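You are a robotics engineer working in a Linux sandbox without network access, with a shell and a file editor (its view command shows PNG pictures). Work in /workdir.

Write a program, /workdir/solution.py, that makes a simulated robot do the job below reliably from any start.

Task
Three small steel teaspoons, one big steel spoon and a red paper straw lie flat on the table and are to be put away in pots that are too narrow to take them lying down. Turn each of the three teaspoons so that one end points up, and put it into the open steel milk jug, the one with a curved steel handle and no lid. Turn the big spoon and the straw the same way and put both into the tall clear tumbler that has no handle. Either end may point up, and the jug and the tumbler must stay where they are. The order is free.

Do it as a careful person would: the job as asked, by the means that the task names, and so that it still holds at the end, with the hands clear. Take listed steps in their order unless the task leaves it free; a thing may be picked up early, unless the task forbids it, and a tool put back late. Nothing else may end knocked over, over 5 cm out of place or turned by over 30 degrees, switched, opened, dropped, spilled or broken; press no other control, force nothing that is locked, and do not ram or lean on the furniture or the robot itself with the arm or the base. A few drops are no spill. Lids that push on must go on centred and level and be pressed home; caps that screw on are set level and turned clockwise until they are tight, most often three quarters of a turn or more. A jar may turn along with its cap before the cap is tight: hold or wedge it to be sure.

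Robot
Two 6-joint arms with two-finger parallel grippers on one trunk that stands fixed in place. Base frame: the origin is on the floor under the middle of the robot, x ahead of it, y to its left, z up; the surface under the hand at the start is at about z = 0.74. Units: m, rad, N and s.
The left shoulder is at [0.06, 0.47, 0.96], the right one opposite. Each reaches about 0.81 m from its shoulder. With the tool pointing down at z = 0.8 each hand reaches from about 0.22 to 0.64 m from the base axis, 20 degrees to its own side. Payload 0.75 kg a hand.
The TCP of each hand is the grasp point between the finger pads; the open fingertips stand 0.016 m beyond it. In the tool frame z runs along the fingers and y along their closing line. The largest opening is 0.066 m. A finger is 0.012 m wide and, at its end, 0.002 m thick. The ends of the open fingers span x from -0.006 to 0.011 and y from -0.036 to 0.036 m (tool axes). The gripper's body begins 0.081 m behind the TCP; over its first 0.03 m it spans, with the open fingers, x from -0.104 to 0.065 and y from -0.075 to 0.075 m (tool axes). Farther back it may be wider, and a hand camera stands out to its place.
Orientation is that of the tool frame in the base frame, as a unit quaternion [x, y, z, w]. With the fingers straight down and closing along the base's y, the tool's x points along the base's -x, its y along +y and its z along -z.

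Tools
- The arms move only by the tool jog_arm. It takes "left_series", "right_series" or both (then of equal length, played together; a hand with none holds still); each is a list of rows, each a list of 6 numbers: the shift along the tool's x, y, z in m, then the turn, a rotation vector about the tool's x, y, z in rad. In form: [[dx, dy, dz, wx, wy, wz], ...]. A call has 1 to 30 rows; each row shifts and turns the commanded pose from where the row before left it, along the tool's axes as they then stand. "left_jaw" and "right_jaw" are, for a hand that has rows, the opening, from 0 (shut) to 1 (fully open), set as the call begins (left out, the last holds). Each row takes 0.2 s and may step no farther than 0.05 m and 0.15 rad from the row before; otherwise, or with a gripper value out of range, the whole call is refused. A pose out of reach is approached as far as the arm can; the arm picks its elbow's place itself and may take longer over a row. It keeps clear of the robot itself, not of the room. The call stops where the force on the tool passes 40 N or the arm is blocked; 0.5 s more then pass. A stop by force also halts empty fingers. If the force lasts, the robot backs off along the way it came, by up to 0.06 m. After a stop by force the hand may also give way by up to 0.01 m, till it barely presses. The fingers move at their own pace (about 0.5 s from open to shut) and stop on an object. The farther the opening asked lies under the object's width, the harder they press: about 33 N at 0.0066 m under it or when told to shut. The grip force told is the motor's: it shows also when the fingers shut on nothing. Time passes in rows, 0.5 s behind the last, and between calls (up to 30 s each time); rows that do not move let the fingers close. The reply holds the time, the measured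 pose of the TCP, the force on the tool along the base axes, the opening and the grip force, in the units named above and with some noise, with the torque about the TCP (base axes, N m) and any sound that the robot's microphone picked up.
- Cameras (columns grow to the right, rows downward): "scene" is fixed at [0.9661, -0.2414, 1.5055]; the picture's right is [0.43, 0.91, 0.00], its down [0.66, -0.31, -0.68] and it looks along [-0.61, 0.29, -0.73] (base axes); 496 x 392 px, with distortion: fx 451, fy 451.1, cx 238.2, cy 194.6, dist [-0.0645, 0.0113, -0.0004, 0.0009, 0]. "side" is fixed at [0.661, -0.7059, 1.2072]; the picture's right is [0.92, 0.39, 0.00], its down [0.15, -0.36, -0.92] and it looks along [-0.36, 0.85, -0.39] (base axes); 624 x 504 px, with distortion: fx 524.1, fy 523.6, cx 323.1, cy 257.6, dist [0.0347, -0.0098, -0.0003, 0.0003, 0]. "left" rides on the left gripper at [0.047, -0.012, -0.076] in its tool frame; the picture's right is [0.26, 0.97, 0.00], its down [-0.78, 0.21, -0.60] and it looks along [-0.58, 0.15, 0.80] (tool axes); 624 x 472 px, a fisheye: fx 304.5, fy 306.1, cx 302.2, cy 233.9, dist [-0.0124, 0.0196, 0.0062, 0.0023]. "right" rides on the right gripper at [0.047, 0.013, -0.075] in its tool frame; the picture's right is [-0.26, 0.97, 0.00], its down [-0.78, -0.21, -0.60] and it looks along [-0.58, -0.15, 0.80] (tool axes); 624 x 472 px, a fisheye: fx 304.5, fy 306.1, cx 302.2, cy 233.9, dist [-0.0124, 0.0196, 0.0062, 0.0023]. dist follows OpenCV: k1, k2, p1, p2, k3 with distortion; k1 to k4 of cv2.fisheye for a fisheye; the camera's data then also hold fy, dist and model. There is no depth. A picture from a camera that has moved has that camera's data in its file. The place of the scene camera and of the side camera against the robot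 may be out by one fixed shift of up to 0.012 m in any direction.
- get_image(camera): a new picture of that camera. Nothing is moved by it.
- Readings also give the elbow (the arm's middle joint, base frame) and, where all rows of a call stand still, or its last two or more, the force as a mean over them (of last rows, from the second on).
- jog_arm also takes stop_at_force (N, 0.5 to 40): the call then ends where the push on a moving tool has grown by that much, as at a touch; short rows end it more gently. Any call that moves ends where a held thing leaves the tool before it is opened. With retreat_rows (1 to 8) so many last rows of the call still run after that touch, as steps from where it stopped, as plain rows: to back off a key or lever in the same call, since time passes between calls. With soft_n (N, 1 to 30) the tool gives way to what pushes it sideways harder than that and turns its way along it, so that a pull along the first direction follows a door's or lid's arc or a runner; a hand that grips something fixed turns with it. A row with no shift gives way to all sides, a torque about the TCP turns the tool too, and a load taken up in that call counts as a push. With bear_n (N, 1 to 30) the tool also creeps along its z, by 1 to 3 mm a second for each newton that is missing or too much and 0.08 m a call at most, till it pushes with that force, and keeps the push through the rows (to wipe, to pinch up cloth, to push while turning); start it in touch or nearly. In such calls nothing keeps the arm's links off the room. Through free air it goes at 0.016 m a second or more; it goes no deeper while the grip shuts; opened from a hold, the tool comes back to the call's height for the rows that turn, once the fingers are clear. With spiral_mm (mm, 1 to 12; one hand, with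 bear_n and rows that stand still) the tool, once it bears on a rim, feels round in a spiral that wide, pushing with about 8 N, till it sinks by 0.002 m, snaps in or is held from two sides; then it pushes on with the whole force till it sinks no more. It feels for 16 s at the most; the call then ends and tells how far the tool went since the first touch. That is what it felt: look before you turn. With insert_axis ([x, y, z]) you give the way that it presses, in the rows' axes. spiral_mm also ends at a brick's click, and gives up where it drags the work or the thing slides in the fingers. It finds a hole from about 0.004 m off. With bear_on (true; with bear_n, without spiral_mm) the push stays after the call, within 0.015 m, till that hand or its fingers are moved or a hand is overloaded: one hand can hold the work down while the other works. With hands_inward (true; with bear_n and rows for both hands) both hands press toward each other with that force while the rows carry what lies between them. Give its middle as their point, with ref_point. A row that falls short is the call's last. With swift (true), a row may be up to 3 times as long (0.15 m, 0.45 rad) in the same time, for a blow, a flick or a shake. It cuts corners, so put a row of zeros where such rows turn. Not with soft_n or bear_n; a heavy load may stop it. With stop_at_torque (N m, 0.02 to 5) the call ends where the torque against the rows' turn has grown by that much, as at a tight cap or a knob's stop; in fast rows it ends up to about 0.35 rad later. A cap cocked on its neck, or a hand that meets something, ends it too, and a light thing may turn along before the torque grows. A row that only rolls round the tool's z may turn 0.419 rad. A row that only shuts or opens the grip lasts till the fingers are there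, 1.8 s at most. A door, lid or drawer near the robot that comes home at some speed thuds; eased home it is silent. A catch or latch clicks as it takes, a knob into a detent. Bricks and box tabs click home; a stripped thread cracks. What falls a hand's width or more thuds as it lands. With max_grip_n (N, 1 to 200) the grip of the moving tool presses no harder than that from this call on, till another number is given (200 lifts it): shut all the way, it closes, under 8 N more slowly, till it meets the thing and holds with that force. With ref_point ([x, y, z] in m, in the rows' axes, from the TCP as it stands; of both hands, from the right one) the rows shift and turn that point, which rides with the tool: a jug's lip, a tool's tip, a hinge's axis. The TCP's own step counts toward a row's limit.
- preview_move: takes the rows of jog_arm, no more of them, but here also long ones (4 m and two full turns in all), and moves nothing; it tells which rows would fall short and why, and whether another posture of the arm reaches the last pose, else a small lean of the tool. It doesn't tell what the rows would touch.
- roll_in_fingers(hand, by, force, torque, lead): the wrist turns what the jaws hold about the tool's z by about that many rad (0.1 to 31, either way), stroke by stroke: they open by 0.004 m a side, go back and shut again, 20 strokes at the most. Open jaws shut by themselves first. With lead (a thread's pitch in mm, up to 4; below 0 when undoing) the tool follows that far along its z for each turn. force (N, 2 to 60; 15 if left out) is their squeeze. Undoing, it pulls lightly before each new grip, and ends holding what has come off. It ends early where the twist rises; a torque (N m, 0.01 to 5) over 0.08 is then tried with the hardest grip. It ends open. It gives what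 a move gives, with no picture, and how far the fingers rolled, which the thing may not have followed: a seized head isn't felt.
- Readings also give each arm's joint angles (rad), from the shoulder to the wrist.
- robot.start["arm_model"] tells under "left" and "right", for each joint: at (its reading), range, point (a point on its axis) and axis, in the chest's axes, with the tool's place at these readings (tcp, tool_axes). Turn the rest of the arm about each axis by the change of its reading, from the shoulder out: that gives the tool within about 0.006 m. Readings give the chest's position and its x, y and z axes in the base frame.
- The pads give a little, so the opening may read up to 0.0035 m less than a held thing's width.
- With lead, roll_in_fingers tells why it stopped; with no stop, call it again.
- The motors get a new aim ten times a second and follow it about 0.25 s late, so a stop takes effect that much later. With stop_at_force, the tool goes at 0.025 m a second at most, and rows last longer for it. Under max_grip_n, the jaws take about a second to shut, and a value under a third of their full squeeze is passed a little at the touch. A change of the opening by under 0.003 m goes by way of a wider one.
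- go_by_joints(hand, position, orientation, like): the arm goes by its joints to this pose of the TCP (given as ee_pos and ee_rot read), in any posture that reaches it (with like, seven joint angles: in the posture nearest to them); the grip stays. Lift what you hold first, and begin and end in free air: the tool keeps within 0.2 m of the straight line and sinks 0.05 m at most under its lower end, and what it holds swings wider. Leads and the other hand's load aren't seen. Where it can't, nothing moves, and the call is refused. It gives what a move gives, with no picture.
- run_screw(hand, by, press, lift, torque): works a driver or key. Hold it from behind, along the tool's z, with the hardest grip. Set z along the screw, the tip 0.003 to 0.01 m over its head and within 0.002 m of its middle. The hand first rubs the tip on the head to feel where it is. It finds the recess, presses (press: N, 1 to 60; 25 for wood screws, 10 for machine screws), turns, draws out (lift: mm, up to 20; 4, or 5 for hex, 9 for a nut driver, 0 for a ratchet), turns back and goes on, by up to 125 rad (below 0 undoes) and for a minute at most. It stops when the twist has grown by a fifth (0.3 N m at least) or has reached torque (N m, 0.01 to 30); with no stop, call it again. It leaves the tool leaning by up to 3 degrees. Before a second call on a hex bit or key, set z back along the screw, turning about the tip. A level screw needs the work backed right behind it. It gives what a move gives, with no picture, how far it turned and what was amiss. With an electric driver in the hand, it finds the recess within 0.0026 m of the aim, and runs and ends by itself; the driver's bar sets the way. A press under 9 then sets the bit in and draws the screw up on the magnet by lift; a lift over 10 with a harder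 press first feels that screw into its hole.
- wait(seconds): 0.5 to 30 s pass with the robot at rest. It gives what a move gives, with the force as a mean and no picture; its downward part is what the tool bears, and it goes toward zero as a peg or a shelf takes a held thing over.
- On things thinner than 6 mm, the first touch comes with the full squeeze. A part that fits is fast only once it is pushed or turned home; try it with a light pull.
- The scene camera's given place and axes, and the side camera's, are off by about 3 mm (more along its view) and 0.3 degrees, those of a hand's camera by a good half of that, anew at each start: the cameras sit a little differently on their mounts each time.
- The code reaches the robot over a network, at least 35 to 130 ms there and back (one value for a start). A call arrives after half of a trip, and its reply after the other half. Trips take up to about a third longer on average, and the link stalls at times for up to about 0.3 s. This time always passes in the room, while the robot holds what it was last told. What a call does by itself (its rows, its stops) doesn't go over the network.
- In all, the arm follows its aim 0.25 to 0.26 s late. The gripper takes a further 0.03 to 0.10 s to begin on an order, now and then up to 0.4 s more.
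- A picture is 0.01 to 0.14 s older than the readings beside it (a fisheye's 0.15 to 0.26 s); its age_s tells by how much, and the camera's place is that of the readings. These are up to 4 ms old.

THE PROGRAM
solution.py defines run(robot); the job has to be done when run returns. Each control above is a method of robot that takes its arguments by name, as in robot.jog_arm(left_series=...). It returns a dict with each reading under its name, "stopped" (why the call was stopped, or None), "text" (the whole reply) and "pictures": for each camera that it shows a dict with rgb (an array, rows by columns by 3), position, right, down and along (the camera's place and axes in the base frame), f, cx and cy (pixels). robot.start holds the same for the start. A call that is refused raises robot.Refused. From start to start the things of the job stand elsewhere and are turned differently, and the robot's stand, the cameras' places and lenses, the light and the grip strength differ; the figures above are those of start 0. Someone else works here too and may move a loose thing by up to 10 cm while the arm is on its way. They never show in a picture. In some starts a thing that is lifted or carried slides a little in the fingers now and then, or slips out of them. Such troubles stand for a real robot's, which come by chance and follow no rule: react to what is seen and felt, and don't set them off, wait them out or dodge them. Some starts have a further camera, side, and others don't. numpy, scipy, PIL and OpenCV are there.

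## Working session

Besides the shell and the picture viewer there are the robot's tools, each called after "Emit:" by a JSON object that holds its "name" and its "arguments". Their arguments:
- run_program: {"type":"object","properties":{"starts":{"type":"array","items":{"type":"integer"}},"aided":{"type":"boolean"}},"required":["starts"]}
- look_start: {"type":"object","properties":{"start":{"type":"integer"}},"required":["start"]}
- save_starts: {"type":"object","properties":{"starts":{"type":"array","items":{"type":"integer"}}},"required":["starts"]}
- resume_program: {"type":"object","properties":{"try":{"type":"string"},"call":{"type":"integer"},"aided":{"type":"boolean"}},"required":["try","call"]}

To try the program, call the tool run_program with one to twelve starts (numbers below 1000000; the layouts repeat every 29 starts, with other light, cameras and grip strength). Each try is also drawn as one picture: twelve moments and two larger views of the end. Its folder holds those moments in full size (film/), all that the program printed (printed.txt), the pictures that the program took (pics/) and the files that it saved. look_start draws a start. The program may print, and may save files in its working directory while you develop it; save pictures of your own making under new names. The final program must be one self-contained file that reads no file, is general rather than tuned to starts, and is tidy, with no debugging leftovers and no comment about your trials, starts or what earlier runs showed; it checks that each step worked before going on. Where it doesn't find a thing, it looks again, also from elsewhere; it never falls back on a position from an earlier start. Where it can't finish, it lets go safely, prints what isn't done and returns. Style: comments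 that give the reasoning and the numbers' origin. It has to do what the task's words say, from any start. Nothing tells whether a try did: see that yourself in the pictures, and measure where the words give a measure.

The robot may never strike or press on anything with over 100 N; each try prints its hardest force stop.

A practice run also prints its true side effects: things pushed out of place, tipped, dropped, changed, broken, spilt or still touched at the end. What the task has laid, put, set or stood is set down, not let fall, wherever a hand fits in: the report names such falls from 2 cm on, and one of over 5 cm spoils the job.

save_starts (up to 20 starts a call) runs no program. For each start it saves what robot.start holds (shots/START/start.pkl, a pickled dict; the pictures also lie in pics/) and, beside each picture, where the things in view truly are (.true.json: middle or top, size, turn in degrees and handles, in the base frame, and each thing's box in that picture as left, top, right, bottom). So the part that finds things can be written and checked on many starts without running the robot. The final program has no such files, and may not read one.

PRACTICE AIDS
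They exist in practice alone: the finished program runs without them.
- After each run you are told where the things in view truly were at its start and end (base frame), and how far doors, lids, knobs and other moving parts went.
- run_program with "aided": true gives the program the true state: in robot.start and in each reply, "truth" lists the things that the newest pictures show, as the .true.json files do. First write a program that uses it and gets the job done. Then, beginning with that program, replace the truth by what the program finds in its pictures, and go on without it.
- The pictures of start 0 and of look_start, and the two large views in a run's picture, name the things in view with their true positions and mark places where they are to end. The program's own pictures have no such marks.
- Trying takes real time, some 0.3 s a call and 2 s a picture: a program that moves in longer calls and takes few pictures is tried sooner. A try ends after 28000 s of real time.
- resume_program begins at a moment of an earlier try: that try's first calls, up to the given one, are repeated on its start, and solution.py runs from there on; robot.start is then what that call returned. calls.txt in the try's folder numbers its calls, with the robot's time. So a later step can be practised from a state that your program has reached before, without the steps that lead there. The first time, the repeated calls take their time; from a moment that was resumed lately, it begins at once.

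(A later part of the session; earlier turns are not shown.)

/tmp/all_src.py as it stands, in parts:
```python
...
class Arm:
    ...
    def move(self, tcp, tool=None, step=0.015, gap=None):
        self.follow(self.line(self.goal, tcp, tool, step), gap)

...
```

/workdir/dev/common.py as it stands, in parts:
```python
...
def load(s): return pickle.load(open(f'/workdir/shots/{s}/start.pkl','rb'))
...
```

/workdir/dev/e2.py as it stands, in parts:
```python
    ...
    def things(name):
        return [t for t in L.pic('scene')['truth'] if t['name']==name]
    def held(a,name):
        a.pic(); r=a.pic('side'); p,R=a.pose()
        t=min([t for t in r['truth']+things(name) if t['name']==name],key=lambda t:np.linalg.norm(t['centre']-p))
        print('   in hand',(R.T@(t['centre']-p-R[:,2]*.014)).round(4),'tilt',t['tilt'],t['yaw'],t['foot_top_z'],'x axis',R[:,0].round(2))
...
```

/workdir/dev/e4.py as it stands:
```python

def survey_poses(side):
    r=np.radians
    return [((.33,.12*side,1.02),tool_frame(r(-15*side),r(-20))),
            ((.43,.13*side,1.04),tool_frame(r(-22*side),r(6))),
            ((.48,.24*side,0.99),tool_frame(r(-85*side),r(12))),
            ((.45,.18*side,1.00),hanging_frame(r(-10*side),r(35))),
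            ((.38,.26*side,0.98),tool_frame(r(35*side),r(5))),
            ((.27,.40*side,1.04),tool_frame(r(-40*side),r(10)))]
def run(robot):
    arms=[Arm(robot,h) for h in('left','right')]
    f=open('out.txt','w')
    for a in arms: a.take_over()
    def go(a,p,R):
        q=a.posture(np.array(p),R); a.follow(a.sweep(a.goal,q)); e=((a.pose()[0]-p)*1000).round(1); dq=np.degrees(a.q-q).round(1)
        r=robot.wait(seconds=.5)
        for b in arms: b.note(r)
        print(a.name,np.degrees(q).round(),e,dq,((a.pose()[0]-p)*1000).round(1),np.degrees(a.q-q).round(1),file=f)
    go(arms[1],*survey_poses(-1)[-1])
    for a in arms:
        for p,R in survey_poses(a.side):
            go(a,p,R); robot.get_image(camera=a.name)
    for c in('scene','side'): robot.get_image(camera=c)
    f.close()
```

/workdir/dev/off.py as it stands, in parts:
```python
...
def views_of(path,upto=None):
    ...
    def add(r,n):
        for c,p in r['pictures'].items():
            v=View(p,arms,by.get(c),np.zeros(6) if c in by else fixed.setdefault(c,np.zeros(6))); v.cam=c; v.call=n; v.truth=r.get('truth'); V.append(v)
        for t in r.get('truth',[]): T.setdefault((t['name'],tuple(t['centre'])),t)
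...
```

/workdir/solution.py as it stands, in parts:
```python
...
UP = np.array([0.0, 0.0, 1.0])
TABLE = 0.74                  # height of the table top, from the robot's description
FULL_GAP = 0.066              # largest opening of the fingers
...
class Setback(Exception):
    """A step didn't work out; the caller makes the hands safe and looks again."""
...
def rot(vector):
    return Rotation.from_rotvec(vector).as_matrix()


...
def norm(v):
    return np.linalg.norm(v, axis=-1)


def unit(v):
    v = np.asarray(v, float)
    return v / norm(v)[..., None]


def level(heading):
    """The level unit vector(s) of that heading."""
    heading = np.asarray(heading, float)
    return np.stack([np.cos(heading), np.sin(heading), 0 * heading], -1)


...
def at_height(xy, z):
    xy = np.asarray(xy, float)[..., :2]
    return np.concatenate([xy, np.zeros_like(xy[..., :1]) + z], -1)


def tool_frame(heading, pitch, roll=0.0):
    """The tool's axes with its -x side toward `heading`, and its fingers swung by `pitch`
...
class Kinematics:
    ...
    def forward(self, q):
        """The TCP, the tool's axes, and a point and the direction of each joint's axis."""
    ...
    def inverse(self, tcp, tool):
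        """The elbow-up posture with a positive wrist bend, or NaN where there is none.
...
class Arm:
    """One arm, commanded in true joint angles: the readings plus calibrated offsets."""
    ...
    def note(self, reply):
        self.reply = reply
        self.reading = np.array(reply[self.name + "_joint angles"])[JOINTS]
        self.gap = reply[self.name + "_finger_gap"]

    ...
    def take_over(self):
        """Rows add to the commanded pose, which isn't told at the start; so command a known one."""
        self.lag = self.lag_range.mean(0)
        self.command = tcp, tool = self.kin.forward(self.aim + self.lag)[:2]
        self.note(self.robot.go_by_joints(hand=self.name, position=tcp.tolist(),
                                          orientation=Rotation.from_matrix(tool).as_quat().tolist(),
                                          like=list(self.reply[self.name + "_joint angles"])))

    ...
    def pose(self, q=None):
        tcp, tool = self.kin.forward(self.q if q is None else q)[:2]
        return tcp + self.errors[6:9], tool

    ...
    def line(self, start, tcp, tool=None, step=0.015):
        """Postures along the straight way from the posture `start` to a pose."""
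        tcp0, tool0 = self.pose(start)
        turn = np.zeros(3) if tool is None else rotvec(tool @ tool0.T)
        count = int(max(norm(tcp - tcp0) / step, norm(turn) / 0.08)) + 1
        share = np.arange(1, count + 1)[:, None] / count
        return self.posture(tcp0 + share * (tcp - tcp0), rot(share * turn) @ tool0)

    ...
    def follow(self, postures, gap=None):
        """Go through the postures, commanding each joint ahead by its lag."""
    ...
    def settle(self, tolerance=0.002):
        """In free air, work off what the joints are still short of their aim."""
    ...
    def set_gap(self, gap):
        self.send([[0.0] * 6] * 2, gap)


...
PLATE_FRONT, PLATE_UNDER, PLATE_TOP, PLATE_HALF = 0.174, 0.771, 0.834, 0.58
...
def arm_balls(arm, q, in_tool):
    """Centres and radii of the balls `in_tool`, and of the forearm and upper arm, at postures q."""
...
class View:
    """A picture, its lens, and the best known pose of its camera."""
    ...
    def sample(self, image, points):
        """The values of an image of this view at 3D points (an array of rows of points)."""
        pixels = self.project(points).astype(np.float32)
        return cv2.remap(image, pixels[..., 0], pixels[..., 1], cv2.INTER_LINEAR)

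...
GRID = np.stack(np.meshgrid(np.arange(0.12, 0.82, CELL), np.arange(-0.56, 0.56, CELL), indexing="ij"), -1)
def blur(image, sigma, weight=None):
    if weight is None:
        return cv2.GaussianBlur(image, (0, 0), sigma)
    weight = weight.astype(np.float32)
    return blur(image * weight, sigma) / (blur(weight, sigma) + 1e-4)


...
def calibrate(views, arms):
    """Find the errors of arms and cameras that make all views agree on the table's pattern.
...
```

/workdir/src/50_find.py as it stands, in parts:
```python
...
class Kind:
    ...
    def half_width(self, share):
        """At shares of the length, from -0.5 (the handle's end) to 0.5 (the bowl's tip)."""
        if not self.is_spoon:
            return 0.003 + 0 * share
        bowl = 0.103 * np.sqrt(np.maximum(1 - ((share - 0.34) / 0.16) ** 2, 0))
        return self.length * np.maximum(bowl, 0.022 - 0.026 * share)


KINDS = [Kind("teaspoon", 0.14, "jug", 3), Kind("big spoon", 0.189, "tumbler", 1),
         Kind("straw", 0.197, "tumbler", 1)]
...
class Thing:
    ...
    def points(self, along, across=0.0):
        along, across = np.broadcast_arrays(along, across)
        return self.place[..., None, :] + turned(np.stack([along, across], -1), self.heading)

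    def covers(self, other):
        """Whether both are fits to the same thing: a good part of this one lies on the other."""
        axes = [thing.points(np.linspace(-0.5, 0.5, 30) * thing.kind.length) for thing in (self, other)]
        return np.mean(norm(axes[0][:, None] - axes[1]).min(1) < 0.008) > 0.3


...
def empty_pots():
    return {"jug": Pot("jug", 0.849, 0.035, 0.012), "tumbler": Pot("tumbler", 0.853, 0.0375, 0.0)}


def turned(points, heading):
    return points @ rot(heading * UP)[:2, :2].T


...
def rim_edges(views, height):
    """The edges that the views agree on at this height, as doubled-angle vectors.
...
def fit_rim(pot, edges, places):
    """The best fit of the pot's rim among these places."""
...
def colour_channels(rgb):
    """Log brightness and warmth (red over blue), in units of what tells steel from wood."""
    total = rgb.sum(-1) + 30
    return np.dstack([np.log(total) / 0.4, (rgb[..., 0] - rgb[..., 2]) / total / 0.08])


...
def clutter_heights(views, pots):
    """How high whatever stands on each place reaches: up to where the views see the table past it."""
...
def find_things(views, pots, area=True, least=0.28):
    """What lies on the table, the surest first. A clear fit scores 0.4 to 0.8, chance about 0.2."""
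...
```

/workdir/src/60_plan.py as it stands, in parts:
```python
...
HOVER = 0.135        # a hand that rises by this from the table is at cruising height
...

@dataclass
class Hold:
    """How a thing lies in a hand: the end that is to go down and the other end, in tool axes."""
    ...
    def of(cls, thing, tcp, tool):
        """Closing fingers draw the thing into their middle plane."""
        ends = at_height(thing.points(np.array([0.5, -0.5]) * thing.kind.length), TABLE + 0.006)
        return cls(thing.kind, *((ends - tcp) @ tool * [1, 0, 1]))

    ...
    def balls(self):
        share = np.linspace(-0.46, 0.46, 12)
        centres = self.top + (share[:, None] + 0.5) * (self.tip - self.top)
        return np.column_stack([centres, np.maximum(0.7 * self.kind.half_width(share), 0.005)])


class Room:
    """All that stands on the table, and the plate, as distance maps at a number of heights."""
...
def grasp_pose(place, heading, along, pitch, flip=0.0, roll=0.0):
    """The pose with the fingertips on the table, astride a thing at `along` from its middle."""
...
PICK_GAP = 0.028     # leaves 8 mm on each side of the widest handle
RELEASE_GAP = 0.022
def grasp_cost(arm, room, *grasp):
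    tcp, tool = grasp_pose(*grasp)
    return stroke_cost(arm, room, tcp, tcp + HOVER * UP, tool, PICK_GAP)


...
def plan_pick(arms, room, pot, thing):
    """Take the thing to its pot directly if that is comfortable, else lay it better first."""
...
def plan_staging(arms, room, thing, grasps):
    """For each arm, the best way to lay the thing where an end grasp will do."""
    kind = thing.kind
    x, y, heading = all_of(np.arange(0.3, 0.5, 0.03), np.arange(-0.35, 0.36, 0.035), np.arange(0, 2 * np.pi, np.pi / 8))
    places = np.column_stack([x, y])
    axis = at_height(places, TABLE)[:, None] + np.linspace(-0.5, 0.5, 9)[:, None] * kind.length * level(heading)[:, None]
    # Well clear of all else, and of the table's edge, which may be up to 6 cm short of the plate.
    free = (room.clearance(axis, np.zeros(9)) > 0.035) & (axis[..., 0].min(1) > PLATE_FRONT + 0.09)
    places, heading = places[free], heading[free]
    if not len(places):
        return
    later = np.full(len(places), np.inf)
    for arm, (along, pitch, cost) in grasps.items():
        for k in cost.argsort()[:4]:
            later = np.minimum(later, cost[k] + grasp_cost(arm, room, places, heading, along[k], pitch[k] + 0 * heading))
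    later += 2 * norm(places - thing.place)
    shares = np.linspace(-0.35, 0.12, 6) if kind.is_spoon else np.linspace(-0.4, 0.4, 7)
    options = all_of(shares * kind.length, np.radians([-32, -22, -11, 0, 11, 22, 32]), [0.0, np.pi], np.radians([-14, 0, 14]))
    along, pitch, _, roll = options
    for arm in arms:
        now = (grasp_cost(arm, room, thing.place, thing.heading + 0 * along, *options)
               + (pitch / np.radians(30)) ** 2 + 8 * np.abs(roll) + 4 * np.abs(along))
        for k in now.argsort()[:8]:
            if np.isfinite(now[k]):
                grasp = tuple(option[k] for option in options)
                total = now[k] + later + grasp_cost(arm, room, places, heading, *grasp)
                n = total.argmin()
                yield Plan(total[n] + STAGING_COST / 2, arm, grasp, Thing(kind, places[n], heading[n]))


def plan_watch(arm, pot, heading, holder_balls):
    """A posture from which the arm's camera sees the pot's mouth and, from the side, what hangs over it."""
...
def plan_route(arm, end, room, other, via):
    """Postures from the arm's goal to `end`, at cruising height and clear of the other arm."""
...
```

View /workdir/v/m.png

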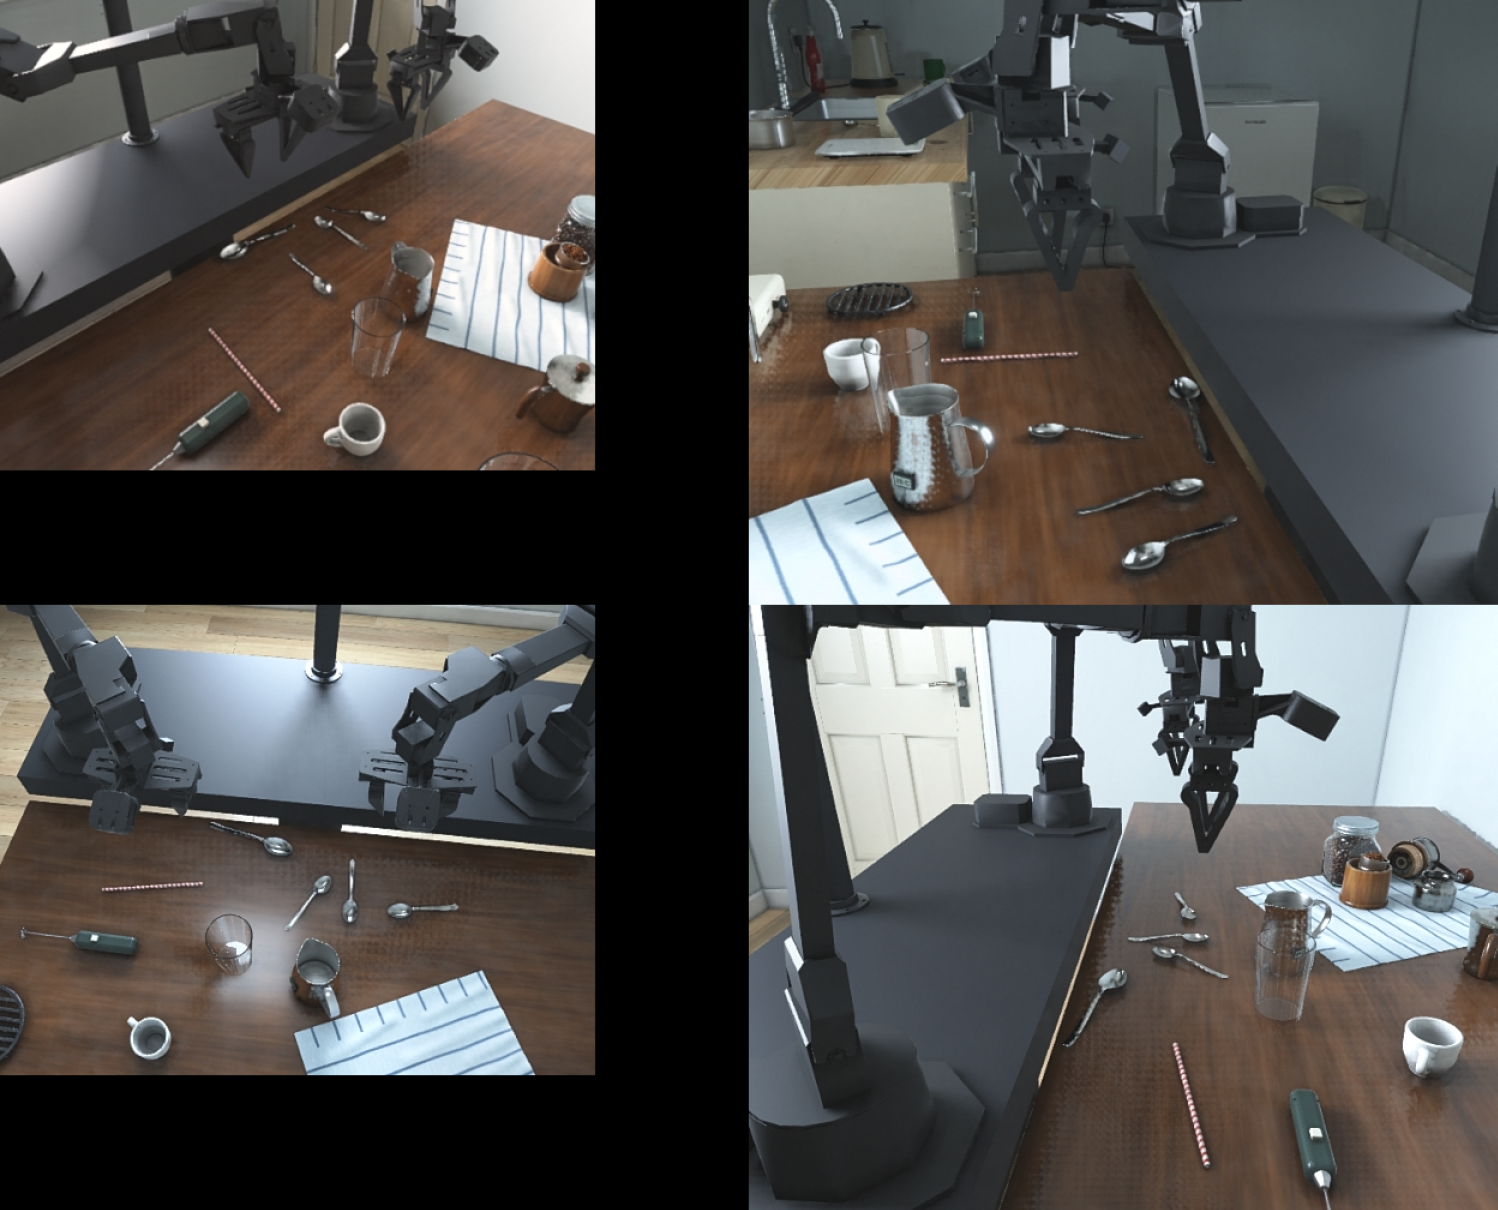

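```bash
cd /workdir; python3 - <<'E'
s=open('src/60_plan.py').read()
s=s.replace("np.radians([-14, 0, 14]))","np.radians([-24, -16, -8, 0, 8, 16, 24]))")
s=s.replace("+ 8 * np.abs(roll) + 4 * np.abs(along))","+ 6 * np.abs(roll) + (4 + 60 * np.abs(roll)) * np.abs(along))")
s=s.replace("        now = (grasp_cost","        # A sideways lean keeps one fingertip off the table; it suits the middle, where a handle arches.\n        now = (grasp_cost")
s=s.replace("@dataclass\n","@dataclass(eq=False)\n")
open('src/60_plan.py','w').write(s)
s=open('src/50_find.py').read()
s=s.replace("@dataclass\n","@dataclass(eq=False)\n")
s+='''

def sight_hold(hold, shots):
    """How the thing really lies in the hand, from two pictures between which only that hand moved.

    `shots` holds (view, tcp, tool) for each. The fingers let the thing slide and swing only in
    their middle plane, so it is looked for there, as a line of change that starts at the pads."""
    first, second = (colour_channels(blur(view.rgb, 0.8)) for view, _, _ in shots)
    change = norm(first - second - np.median(first - second, (0, 1))).astype(np.float32)
    change = change ** 2 / (change ** 2 + 0.3 ** 2)
    way = unit(hold.tip - hold.top)
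    grip = hold.top + way * (-hold.top[0] / way[0])
    swings, reaches, asides = np.radians(np.arange(-60, 61)), np.arange(0.016, hold.kind.length + 0.02, 0.002), np.arange(-3, 4) * 0.002
    ways = rot(swings[:, None] * [0, 1, 0]) @ way
    plane = grip + reaches[:, None, None] * ways[:, None, None] + asides[:, None] * np.cross(ways, [0, 1, 0])[:, None, None]
    plane = plane.reshape(len(swings), -1, 3)
    # It has to show in both of its places. A spoon is bent by up to 6 mm either way.
    shown = np.min([view.sample(change, tcp + plane @ tool.T) for view, tcp, tool in shots], 0)
    shown = shown.reshape(len(swings), len(reaches), -1)
    sums = np.cumsum(0.7 * shown.max(-1) + 0.3 * shown.mean(-1) - 0.35, 1)
    k, n = np.unravel_index(sums.argmax(), sums.shape)
    tip = grip + reaches[n] * ways[k]
    return replace(hold, tip=tip, top=tip - hold.kind.length * ways[k]), sums[k, n] / (n + 1)
'''
open('src/50_find.py','w').write(s)
E
cat > src/70_job.py <<'E'


# ---------------------------------------------------------------- the job

# Where the left hand looks from (x, y, z, and heading and pitch in degrees); the right one mirrors
# it. Together they see the table from the plate to beyond the pots and turn every joint, which
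# the calibration needs. The last is where a hand waits.
LOOKOUTS = [(0.33, 0.12, 1.02, -15, -20), (0.43, 0.13, 1.04, -22, 6), (0.48, 0.24, 0.99, -85, 12),
            (0.45, 0.18, 1.0, 170, -55), (0.38, 0.26, 0.98, 35, 5), (0.27, 0.4, 1.04, -40, 10)]


class Job:
    def __init__(self, robot):
        self.robot = robot
        self.arms = [Arm(robot, "left"), Arm(robot, "right")]
        self.fixed = {name: np.zeros(6) for name in robot.start["pictures"] if name not in ("left", "right")}
        self.pots, self.things, self.clutter = empty_pots(), [], np.zeros(GRID.shape[:2])
        self.calibrated = False

    # ------------------------------------------------------------ moving and looking

    def other(self, arm):
        return self.arms[arm is self.arms[0]]

    def room(self, without=None):
        return Room(self.clutter, [pot for pot in self.pots.values() if pot.place is not None],
                    [thing for thing in self.things if thing is not without])

    def lookouts(self, arm, shift=0.0):
        x, y, z, heading, pitch = np.array(LOOKOUTS).T
        return arm.posture(np.column_stack([x - shift, arm.side * (y + shift), z]),
                           tool_frame(np.radians(arm.side * heading), np.radians(pitch)))

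    def travel(self, arm, posture, gap=None):
        if np.isnan(posture).any():
            raise Setback(f"the {arm.name} arm can't reach that far")
        if np.abs(posture - arm.goal).max() > 1e-3:
            path = plan_route(arm, posture, self.room(), self.other(arm), self.lookouts(arm)[[4, 5, 3, 2]])
            arm.trim = np.zeros(6)
            arm.follow(path, gap)

    def park(self, arm):
        self.travel(arm, self.lookouts(arm)[-1])

    def look(self, *cameras):
        # A picture is up to 0.26 s older than its readings, so the arms have to be at rest that long.
        reply = self.robot.wait(seconds=0.5)
        for arm in self.arms:
            arm.note(reply)
        carriers = {arm.name: arm for arm in self.arms}
        return [View(self.robot.get_image(camera=name)["pictures"][name], self.arms, carriers.get(name),
                     self.fixed.get(name, np.zeros(6))) for name in cameras]

    def survey(self, shift=0.0):
        """Look over the whole table with every camera; find the pots, the clutter and the things."""
        views = []
        for arm in self.arms:
            self.park(self.other(arm))
            for posture in self.lookouts(arm, shift):
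                self.travel(arm, posture, FULL_GAP)
                views += self.look(arm.name)
        views += self.look(*self.fixed)
        if not self.calibrated:
            # With good pictures four matches in five agree.
            self.calibrated = calibrate(views, self.arms) > 0.5
            if not self.calibrated:
                raise Setback("the pictures don't agree with each other")
        self.find_pots(views)
        pots = list(self.pots.values())
        off_pots = np.min([norm(GRID - pot.place) for pot in pots], 0)
        self.things = self.likeliest(find_things(views, pots[:1], off_pots > 0.045))
        # Pots and things are known by their shapes and may move, so they aren't kept as clutter.
        clutter = clutter_heights(views, pots[:1]) * (off_pots > 0.085)
        for thing in self.things:
            clutter *= thing.distance(GRID) > 0.024
        self.clutter = cv2.dilate(clutter, np.ones((3, 3)))

    def find_pots(self, views):
        edges = rim_edges(views, np.mean([pot.rim for pot in self.pots.values()]))
        places = GRID[::2, ::2].reshape(-1, 2)
        places = places[(places[:, 0] > PLATE_FRONT + 0.05) & (np.abs(places[:, 1]) < 0.48)]
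        # The jug comes first: its spout sets it apart, and its rim would also pass for a round one.
        for pot in self.pots.values():
            score, place, heading = fit_rim(pot, edges, places)
            if score < 0.1:
                raise Setback(f"the {pot.name} isn't seen")
            pot.place, pot.heading = place, heading
            places = places[norm(places - place) > 0.07]

    def missing(self, kind):
        return kind.count - sum(inside is kind for inside, _ in self.pots[kind.pot].contents)

    def likeliest(self, found):
        """As many of each kind as aren't put away, and any other that is seen beyond doubt."""
        return [thing for kind in KINDS
                for rank, thing in enumerate(thing for thing in found if thing.kind is kind)
                if rank < self.missing(kind) or (rank < kind.count and thing.score > 0.5)]

    # ------------------------------------------------------------ taking and laying

    def fetch(self, thing):
        """Take the thing and put it away, or lay it better, or find that it lies elsewhere."""
        pot = self.pots[thing.kind.pot]
        plan = plan_pick(self.arms, self.room(thing), pot, thing)
        arm = plan.arm
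        self.park(self.other(arm))
        tcp, tool = grasp_pose(thing.place, thing.heading, *plan.grasp)
        self.travel(arm, arm.posture(tcp + HOVER * UP, tool), FULL_GAP)
        if not self.sight_from_above(arm, thing):
            return
        cost = grasp_cost(arm, self.room(thing), thing.place, np.array([thing.heading]), *plan.grasp)
        if not np.isfinite(cost[0]):
            return
        self.pick(arm, thing, plan.grasp)
        if plan.stage:
            self.lay(arm, plan.stage, plan.grasp)
        else:
            self.insert(arm, pot)

    def sight_from_above(self, arm, thing):
        """Bring the thing's place up to date; tell whether it is still under the hand."""
        found = find_things(self.look(arm.name), [self.pots["jug"]], norm(GRID - thing.place) < 0.13)
        found = [new for new in found if new.kind is thing.kind
                 and not any(new.covers(other) for other in self.things if other is not thing)]
        if not found:
            raise Setback(f"the {thing.kind.name} isn't where it was")
        new = min(found, key=lambda new: norm(new.place - thing.place))
        period = 2 * np.pi if thing.kind.is_spoon else np.pi
        turn = (new.heading - thing.heading + period / 2) % period - period / 2
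        stayed = norm(new.place - thing.place) < 0.015 and abs(turn) < np.radians(10)
        thing.place, thing.heading = new.place, thing.heading + turn
        return stayed

    def pick(self, arm, thing, grasp):
        tcp, tool = grasp_pose(thing.place, thing.heading, *grasp)
        arm.move(tcp + HOVER * UP, tool, gap=PICK_GAP)
        arm.move(tcp + 0.022 * UP)
        arm.settle()
        # The table gives 1.8 N for each millimetre too deep: 3 mm make sure of a light touch.
        arm.move(tcp - 0.003 * UP, step=0.004)
        if grasp[3]:
            # The lower finger of a leaning hand rises as it closes, so the hand follows it down.
            arm.move(tcp - (0.003 + 0.007 * abs(np.sin(grasp[3]))) * UP, gap=PICK_GAP - 0.012)
        arm.set_gap(0.0)
        if arm.gap < 0.002:
            raise Setback(f"the fingers closed on no {thing.kind.name}")
        lying = replace(thing, heading=thing.heading + (0 if thing.kind.is_spoon else grasp[2]))
        arm.held = replace(Hold.of(lying, *arm.pose()), gap=arm.gap)
        self.things.remove(thing)
        # What lies partly under the plate is drawn out before it is lifted.
        share = np.linspace(-0.5, 0.5, 21)
        nearest = (thing.points(share * thing.kind.length)[:, 0] - thing.kind.half_width(share)).min()
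        out = np.array([max(0.0, PLATE_FRONT + 0.012 - nearest), 0, 0])
        arm.move(tcp + out + 0.008 * UP, step=0.008)
        arm.move(tcp + out + HOVER * UP)
        self.check_grip(arm)

    @staticmethod
    def check_grip(arm):
        if arm.gap < 0.002:
            kind, arm.held = arm.held.kind, None
            raise Setback(f"the {kind.name} slipped out of the fingers")

    def lay(self, arm, stage, grasp):
        tcp, tool = grasp_pose(stage.place, stage.heading, *grasp)
        self.travel(arm, arm.posture(tcp + HOVER * UP, tool))
        self.check_grip(arm)
        arm.move(tcp + 0.025 * UP)
        arm.settle()
        arm.move(tcp + 0.002 * UP, step=0.005)
        arm.set_gap(PICK_GAP)
        arm.held = None
        self.things.insert(0, stage)
        arm.move(tcp + HOVER * UP)

    # ------------------------------------------------------------ putting away

    def insert(self, arm, pot):
        watcher = self.other(arm)
        way = plan_insertion(arm, self.room(), pot, arm.held)
        if not np.isfinite(way.cost):
            raise Setback(f"the {arm.held.kind.name} can't be stood in the {pot.name} from this grip")
        # The hand stops first short of the mouth and then over it; what differs between the
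        # watcher's two pictures is the hand and the thing.
        stops = [way.above + 0.015 * UP - 0.035 * level(way.heading), way.above + 0.01 * UP]
        self.travel(arm, arm.posture(stops[0], way.tool))
        self.check_grip(arm)
        holder = arm_balls(arm, arm.posture(np.array([*stops, way.inside]), way.tool), arm.balls())
        self.travel(watcher, plan_watch(watcher, pot, way.heading, holder), FULL_GAP)
        shots = [(*self.look(watcher.name), *arm.pose())]
        arm.move(stops[1])
        shots.append((*self.look(watcher.name), *arm.pose()))
        self.check_grip(arm)
        arm.held, score = sight_hold(arm.held, shots)
        self.sight_pot(pot, shots[1][0])
        way = plan_insertion(arm, self.room(), pot, arm.held, way.heading)
        if not np.isfinite(way.cost):
            raise Setback(f"the {arm.held.kind.name} can't be stood in the {pot.name} from this grip")
        arm.move(way.above, way.tool)
        arm.settle()
        arm.move(way.inside + 0.25 * (way.above - way.inside), step=0.012)
        arm.move(way.inside, step=0.005)
        self.check_grip(arm)
        self.look(watcher.name)
        arm.set_gap(RELEASE_GAP)
        pot.contents.append((arm.held.kind, way.heading))
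        arm.held = None
        arm.move(at_height(way.inside, way.above[2]))
        self.look(watcher.name)
        self.park(watcher)

    def sight_pot(self, pot, view):
        places = GRID[norm(GRID - pot.place) < 0.012]
        score, pot.place, _ = fit_rim(pot, rim_edges([view], pot.rim), places)
        return score

    # ------------------------------------------------------------ the whole

    def make_safe(self):
        for arm in self.arms:
            tcp = arm.pose(arm.goal)[0]
            if tcp[2] < TABLE + HOVER:
                arm.move(at_height(tcp, TABLE + HOVER + 0.02))
            arm.held = None

    def work(self):
        for arm in self.arms:
            arm.take_over()
        stale = True
        for attempt in range(16):
            try:
                if stale:
                    self.survey()
                    stale = False
                if not self.things:
                    break
                self.fetch(self.things[0])
            except Setback as setback:
                print(setback)
                self.make_safe()
                stale = True
        for arm in self.arms:
            self.park(arm)


def run(robot):
    Job(robot).work()
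E
python3 - <<'E'
s=open('/workdir/src/50_find.py').read()
s=s.replace('''    def covers(self, other):
        """Whether both are fits to the same thing: a good part of this one lies on the other."""
        axes = [thing.points(np.linspace(-0.5, 0.5, 30) * thing.kind.length) for thing in (self, other)]
        return np.mean(norm(axes[0][:, None] - axes[1]).min(1) < 0.008) > 0.3
''','''    def distance(self, places):
        """From the thing's middle line."""
        along, across = np.moveaxis(turned(places - self.place, -self.heading), -1, 0)
        return np.hypot(np.maximum(np.abs(along) - self.kind.length / 2, 0), across)

    def covers(self, other):
        """Whether both are fits to the same thing: a good part of this one lies on the other."""
        return np.mean(other.distance(self.points(np.linspace(-0.5, 0.5, 30) * self.kind.length)) < 0.008) > 0.3
''')
open('/workdir/src/50_find.py','w').write(s)
E
cat > dev/rec.py <<'E'


import pickle, time, traceback
LOG = []; EV = []; OUT = open('out.txt', 'w'); POST = []
np.set_printoptions(precision=3, suppress=True, linewidth=250)
class Recorder:
    def __init__(s, robot): s._r = robot; s.start = robot.start; s.Refused = robot.Refused; LOG.append(('start', {}, robot.start))
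    def __getattr__(s, n):
        f = getattr(s._r, n)
        def g(**kw):
            r = f(**kw); LOG.append((n, kw, r)); return r
        return g
def brief(x):
    if isinstance(x, Arm): return x.name
    if isinstance(x, Thing): return f'<{x.kind.name} {x.place} {np.degrees(x.heading):.0f} s{x.score:.2f}>'
    if isinstance(x, Pot): return f'<{x.name} {x.place}>'
    if isinstance(x, Hold): return f'<hold tip {x.tip*1000} pitch {np.degrees(x.pitch):.1f} gap {x.gap}>'
    if isinstance(x, Plan): return f'<plan {x.cost:.1f} {x.arm.name} {np.array(x.grasp)} {brief(x.stage)}>'
    if isinstance(x, Insertion): return f'<ins {x.cost:.1f} h{np.degrees(x.heading):.0f} {x.inside}>'
    if isinstance(x, (list, tuple)): return '[' + ' '.join(brief(v) for v in x[:9]) + ']'
    if isinstance(x, (float, np.floating)): return f'{x:.3f}'
    if isinstance(x, np.ndarray): return str(x) if x.size < 8 else 'arr'
    if isinstance(x, (bool, np.bool_, int, str, type(None))): return str(x)
    return '.'
def traced(f, name, when=lambda *a, **k: True):
    def g(*a, **k):
        n = len(LOG)
        try: r = f(*a, **k)
        except Setback as e:
            print(n, len(LOG), name, 'SETBACK', e, file=OUT, flush=True); raise
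        if when(*a, **k):
            print(n, len(LOG), name, brief(r), file=OUT, flush=True)
            if name in ('sight_hold', 'Job.pick', 'Job.insert', 'Job.sight_pot', 'Job.sight_from_above'):
                import copy
                EV.append((name, n, len(LOG), [copy.deepcopy(vars(x)) if isinstance(x, (Thing, Pot, Hold)) else x.name if isinstance(x, Arm) else None for x in a], vars(r[0]) if name == 'sight_hold' else None))
        return r
    return g
for _n in TRACE_F if 'TRACE_F' in globals() else ('calibrate', 'find_things', 'fit_rim', 'plan_pick', 'sight_hold', 'plan_watch', 'fit_standing'):
    if _n in globals(): globals()[_n] = traced(globals()[_n], _n)
plan_insertion = traced(plan_insertion, 'plan_insertion', lambda arm, room, pot, hold, *a, **k: hold is arm.held)
for _n in ('survey', 'sight_from_above', 'pick', 'lay', 'insert', 'sight_pot', 'make_safe', 'put_down'):
    if hasattr(Job, _n): setattr(Job, _n, traced(getattr(Job, _n), 'Job.' + _n))
_send = Arm.send
def send(s, *a, **k):
    try: return _send(s, *a, **k)
    finally: POST.append((len(LOG), s.name, s.aim.copy(), s.reading.copy(), s.drag.copy(), s.trim.copy(), s.kin.inverse(*s.command)))
Arm.send = send
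_init = Job.__init__
def init(s, robot): _init(s, robot); globals()['JOB'] = s
Job.__init__ = init
_run = run
def run(robot):
    t = time.process_time()
    try: _run(Recorder(robot))
    except Exception: traceback.print_exc(file=OUT); print('CRASH', traceback.format_exc().splitlines()[-1])
    finally:
        print('cpu', round(time.process_time() - t), file=OUT); OUT.close(); pickle.dump(LOG, open('log.pkl', 'wb'))
        for e in EV:
            for d in e[3] + [e[4]]:
                if isinstance(d, dict):
                    if 'kind' in d and not isinstance(d['kind'], str): d['kind'] = d['kind'].name
                    d.pop('contents', None)
        pickle.dump(dict(arms=[a.errors for a in JOB.arms], fixed=JOB.fixed, ev=EV, post=POST, clutter=JOB.clutter), open('state.pkl', 'wb'))
E
sed -i "s/vars(r\[0\]) if name/dict(vars(r[0])) if name/" dev/rec.py
cat > dev/build.sh <<'E'
#!/bin/bash
cd /workdir
if [ "$1" = final ]; then cat src/*.py > solution.py; else cat src/*.py dev/rec.py > solution.py; fi
python3 -c "import ast;ast.parse(open('solution.py').read())"; wc -l solution.py
E
chmod +x dev/build.sh; dev/build.sh; export OMP_NUM_THREADS=1; python3 dev/t_plan.py 26 27
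cat > dev/t_lag2.py <<'E'
import sys; sys.path.insert(0,'/workdir/dev')
from off import *
exec(open('/workdir/dev/e4.py').read())
arms,V,T=views_of('runs/007_start13/log.pkl'); a=arms[0]
for p,R in survey_poses(1):
    q=a.posture(np.array(p),R); tcp,_,pts,_=a.kin.forward(q); print(np.degrees(q).round(),norm(((tcp+pts[4])/2-pts[1:3])[:,:2]))
E
python3 dev/t_lag2.py
```

```text
1401 solution.py
26 t:L1.6/16/h-70/d5 t:L1.7/8/h-70/d9 t:L3.7/0> t:L1.5/16/h-70/d5 b:L7.9/-11> b:R0.8/8/h15/d5 s:R1.3/8/h15/d5 7s
27 t:L4.2/0> t:L1.5/16/h-15/d5 t:L2.4/0/h-30/d13 t:L1.8/8/h-20/d9 b:R6.5/-11> b:R0.7/8/h5/d5 s:R1.2/8/h5/d5 9s
[ 48.  29.  58.  11. 110.  35.] [0.47  0.271]
[43. 26. 57. -2. 91. 21.] [0.493 0.308]
[ 24.  20.  77.  11.  77. -62.] [0.468 0.309]
[ 49.   4. 113. -68.  34. -91.] [0.415 0.333]
[36.  5. 99. -5. 74. 72.] [0.38  0.293]
[ 15. -32. 124.   4.  79. -26.] [0.205 0.316]
```

```bash
cd /workdir; sed -i 's/^SAG = .*/SAG = np.radians([[-0.85, 4.9], [0.0, 0.6]])/' src/20_arm.py; dev/build.sh
```

```text
1401 solution.py
```

Emit:
{"name": "run_program", "arguments": {"starts": [6], "aided": true}}

```text
start 6: the program ran to its end; ended at 462 s after 242 calls; force stops 1, the hardest at 40 N; side effects: none; picture: runs/008_start6/film.png
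truly, at the start (base frame, m): teaspoon middle [0.37, 0.01, 0.747], turned 0.0 degrees; steel milk jug middle [0.568, 0.064, 0.795], turned -2.0 degrees; teaspoon middle [0.385, 0.107, 0.747], turned -15.0 degrees; teaspoon middle [0.404, 0.324, 0.747], turned -95.0 degrees; dessert spoon middle [0.413, -0.083, 0.749], turned 4.0 degrees; tall tumbler middle [0.614, -0.053, 0.798], turned 136.0 degrees; paper straw middle [0.374, -0.209, 0.743], turned -152.0 degrees; battery milk frother middle [0.525, -0.349, 0.753], turned -90.0 degrees
truly, at the end (base frame, m): teaspoon middle [0.561, 0.061, 0.811], turned 169.0 degrees; steel milk jug middle [0.568, 0.064, 0.795], turned -2.0 degrees; teaspoon middle [0.569, 0.063, 0.812], turned 169.0 degrees; teaspoon middle [0.567, 0.069, 0.812], turned -179.0 degrees; dessert spoon middle [0.634, -0.049, 0.831], turned -168.0 degrees; tall tumbler middle [0.614, -0.053, 0.798], turned 136.0 degrees; paper straw middle [0.624, -0.05, 0.844], turned 13.0 degrees; battery milk frother middle [0.525, -0.349, 0.753], turned -90.0 degrees; frother whisk middle [0.525, -0.48, 0.753], turned to -0.0 degrees (shut 0.0, open 360.0)
truly, parts that move: frother whisk turns from 0 (shut) to 360 (open) degrees: -0 at the start, -0 to -0 on the way, -0 at the end; frother switch slides from 0 (shut) to 8 (open) mm: 0 at the start, 0 to 0 on the way, 0 at the end; moka pot lid turns from 0 (shut) to 112 (open) degrees: -0 at the start, -0 to -0 on the way, -0 at the end
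the left arm stopped: stopped in row 1 (left hand): the force on the tool passed its limit at 40 N (the readings are from after the stop); the commanded pose is now the measured one
```

```bash
cd /workdir; cut -c1-260 runs/008_start6/out.txt; cat > dev/calls.py <<'E'
import sys,pickle,numpy as np
np.set_printoptions(precision=4,suppress=True,linewidth=200)
L=pickle.load(open(f'/workdir/runs/{sys.argv[1]}/log.pkl','rb'))
for n in range(int(sys.argv[2]),int(sys.argv[3])):
    c,kw,r=L[n]
    if c=='get_image':
        print(n,'img',kw['camera'],[ (t['name'][:4],t['centre'],t.get('tilt')) for t in r.get('truth',[]) if len(sys.argv)>4 and sys.argv[4] in t['name']]); continue
    h='left' if 'left_series' in kw else 'right' if 'right_series' in kw else None
    if h is None: print(n,c); continue
    print(n,h[0],len(kw[h+'_series']),kw.get(h+'_jaw',''),r[h+'_ee_pos'],'F',r[h+'_wrist_force'],'gap',r[h+'_finger_gap'],r[h+'_grip_force'],(r['stopped'] or '')[:30],r.get('sound') or r.get('sounds') or '')
E
```

```text
45 45 calibrate 0.786
45 45 fit_rim [0.158 [0.553 0.065] 3.294]
45 45 fit_rim [0.129 [ 0.619 -0.052] 0.000]
45 45 find_things [<teaspoon [0.392 0.108] 346 s0.66> <teaspoon [0.411 0.323] 266 s0.64> <big spoon [ 0.42  -0.082] 4 s0.55> <straw [ 0.38  -0.208] 29 s0.54> <teaspoon [0.379 0.011] 3 s0.36>]
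3 45 Job.survey None
45 45 plan_pick <plan 1.6 left [-0.05   0.279  0.     0.   ] None>
49 49 find_things [<teaspoon [0.391 0.107] 347 s0.58> <teaspoon [0.347 0.013] 2 s0.30>]
47 49 Job.sight_from_above True
49 57 Job.pick None
57 57 plan_insertion <ins 1.1 h-10 [0.548 0.066 0.876]>
58 58 plan_watch [ 0.584  0.701  0.832  0.522  1.156 -0.916]
64 64 sight_hold [<hold tip [-103.664    0.      61.083] pitch 24.6 gap 0.0083> 0.386]
64 64 fit_rim [0.251 [0.558 0.066] 3.200]
64 64 Job.sight_pot 0.251
64 64 plan_insertion <ins 1.2 h-10 [0.554 0.066 0.875]>
57 75 Job.insert None
75 75 plan_pick <plan 1.6 left [-0.05   0.279  0.     0.   ] None>
78 78 find_things [<teaspoon [0.41  0.322] 266 s0.66>]
76 78 Job.sight_from_above True
78 86 Job.pick None
86 86 plan_insertion <ins 0.8 h-10 [0.554 0.066 0.875]>
87 87 plan_watch [ 0.579  0.726  0.787  0.52   1.176 -0.909]
93 93 sight_hold [<hold tip [-130.912    0.      56.679] pitch 18.4 gap 0.0083> 0.288]
93 93 fit_rim [0.238 [0.56  0.066] 6.047]
93 93 Job.sight_pot 0.238
93 93 plan_insertion <ins 0.5 h-10 [0.566 0.065 0.893]>
86 104 Job.insert None
104 104 plan_pick <plan 1.6 left [-0.05   0.279  0.     0.   ] None>
107 107 find_things [<teaspoon [0.374 0.009] -1 s0.57>]
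105 107 Job.sight_from_above True
107 112 Job.pick SETBACK the left arm stopped: stopped in row 1 (left hand): the force on the tool passed its limit at 40 N (the readings are from after the stop); the commanded pose is now the measured one
112 113 Job.make_safe None
154 154 fit_rim [0.153 [0.555 0.065] 3.013]
154 154 fit_rim [0.115 [ 0.619 -0.052] 0.000]
154 154 find_things [<straw [ 0.38  -0.208] 28 s0.62> <big spoon [ 0.42  -0.083] 4 s0.52> <teaspoon [0.376 0.008] 4 s0.44>]
113 154 Job.survey None
154 154 plan_pick <plan 1.6 left [-0.05   0.279  0.     0.   ] None>
157 157 find_things [<teaspoon [0.376 0.009] -1 s0.61> <teaspoon [ 0.393 -0.082] 5 s0.29>]
155 157 Job.sight_from_above True
157 165 Job.pick None
165 165 plan_insertion <ins 0.8 h-10 [0.551 0.066 0.876]>
166 166 plan_watch [ 0.581  0.713  0.811  0.521  1.166 -0.914]
172 172 sight_hold [<hold tip [-115.79    0.     44.47] pitch 15.2 gap 0.0082> 0.314]
172 172 fit_rim [0.266 [0.559 0.065] 6.047]
172 172 Job.sight_pot 0.266
172 172 plan_insertion <ins 0.9 h-10 [0.555 0.066 0.875]>
165 184 Job.insert None
184 184 plan_pick <plan 0.9 right [-0.051  0.14   0.     0.   ] None>
188 188 find_things [<straw [ 0.376 -0.206] 29 s0.65> <big spoon [ 0.429 -0.082] 3 s0.50>]
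186 188 Job.sight_from_above True
188 195 Job.pick None
195 195 plan_insertion <ins 0.6 h15 [ 0.62  -0.052  0.896]>
196 196 plan_watch [ 0.552  0.636  0.86   0.401  1.087 -0.669]
202 202 sight_hold [<hold tip [-137.776    0.      18.397] pitch 3.3 gap 0.0097> 0.429]
202 202 fit_rim [0.246 [ 0.62  -0.056] 0.000]
202 202 Job.sight_pot 0.246
202 202 plan_insertion <ins 0.8 h15 [ 0.627 -0.055  0.889]>
195 213 Job.insert None
213 213 plan_pick <plan 1.4 right [-0.042  0.     0.     0.   ] None>
216 216 find_things [<straw [ 0.378 -0.208] 28 s0.64>]
214 216 Job.sight_from_above True
216 224 Job.pick None
224 224 plan_insertion <ins 1.3 h15 [ 0.621 -0.056  0.89 ]>
225 225 plan_watch [ 0.558  0.652  0.832  0.396  1.096 -0.658]
231 231 sight_hold [<hold tip [-147.882    0.      15.427] pitch 2.3 gap 0.0045> 0.416]
231 231 fit_rim [0.208 [ 0.62  -0.056] 0.000]
231 231 Job.sight_pot 0.208
231 231 plan_insertion <ins 1.3 h15 [ 0.614 -0.058  0.9  ]>
224 242 Job.insert None
cpu 107
```

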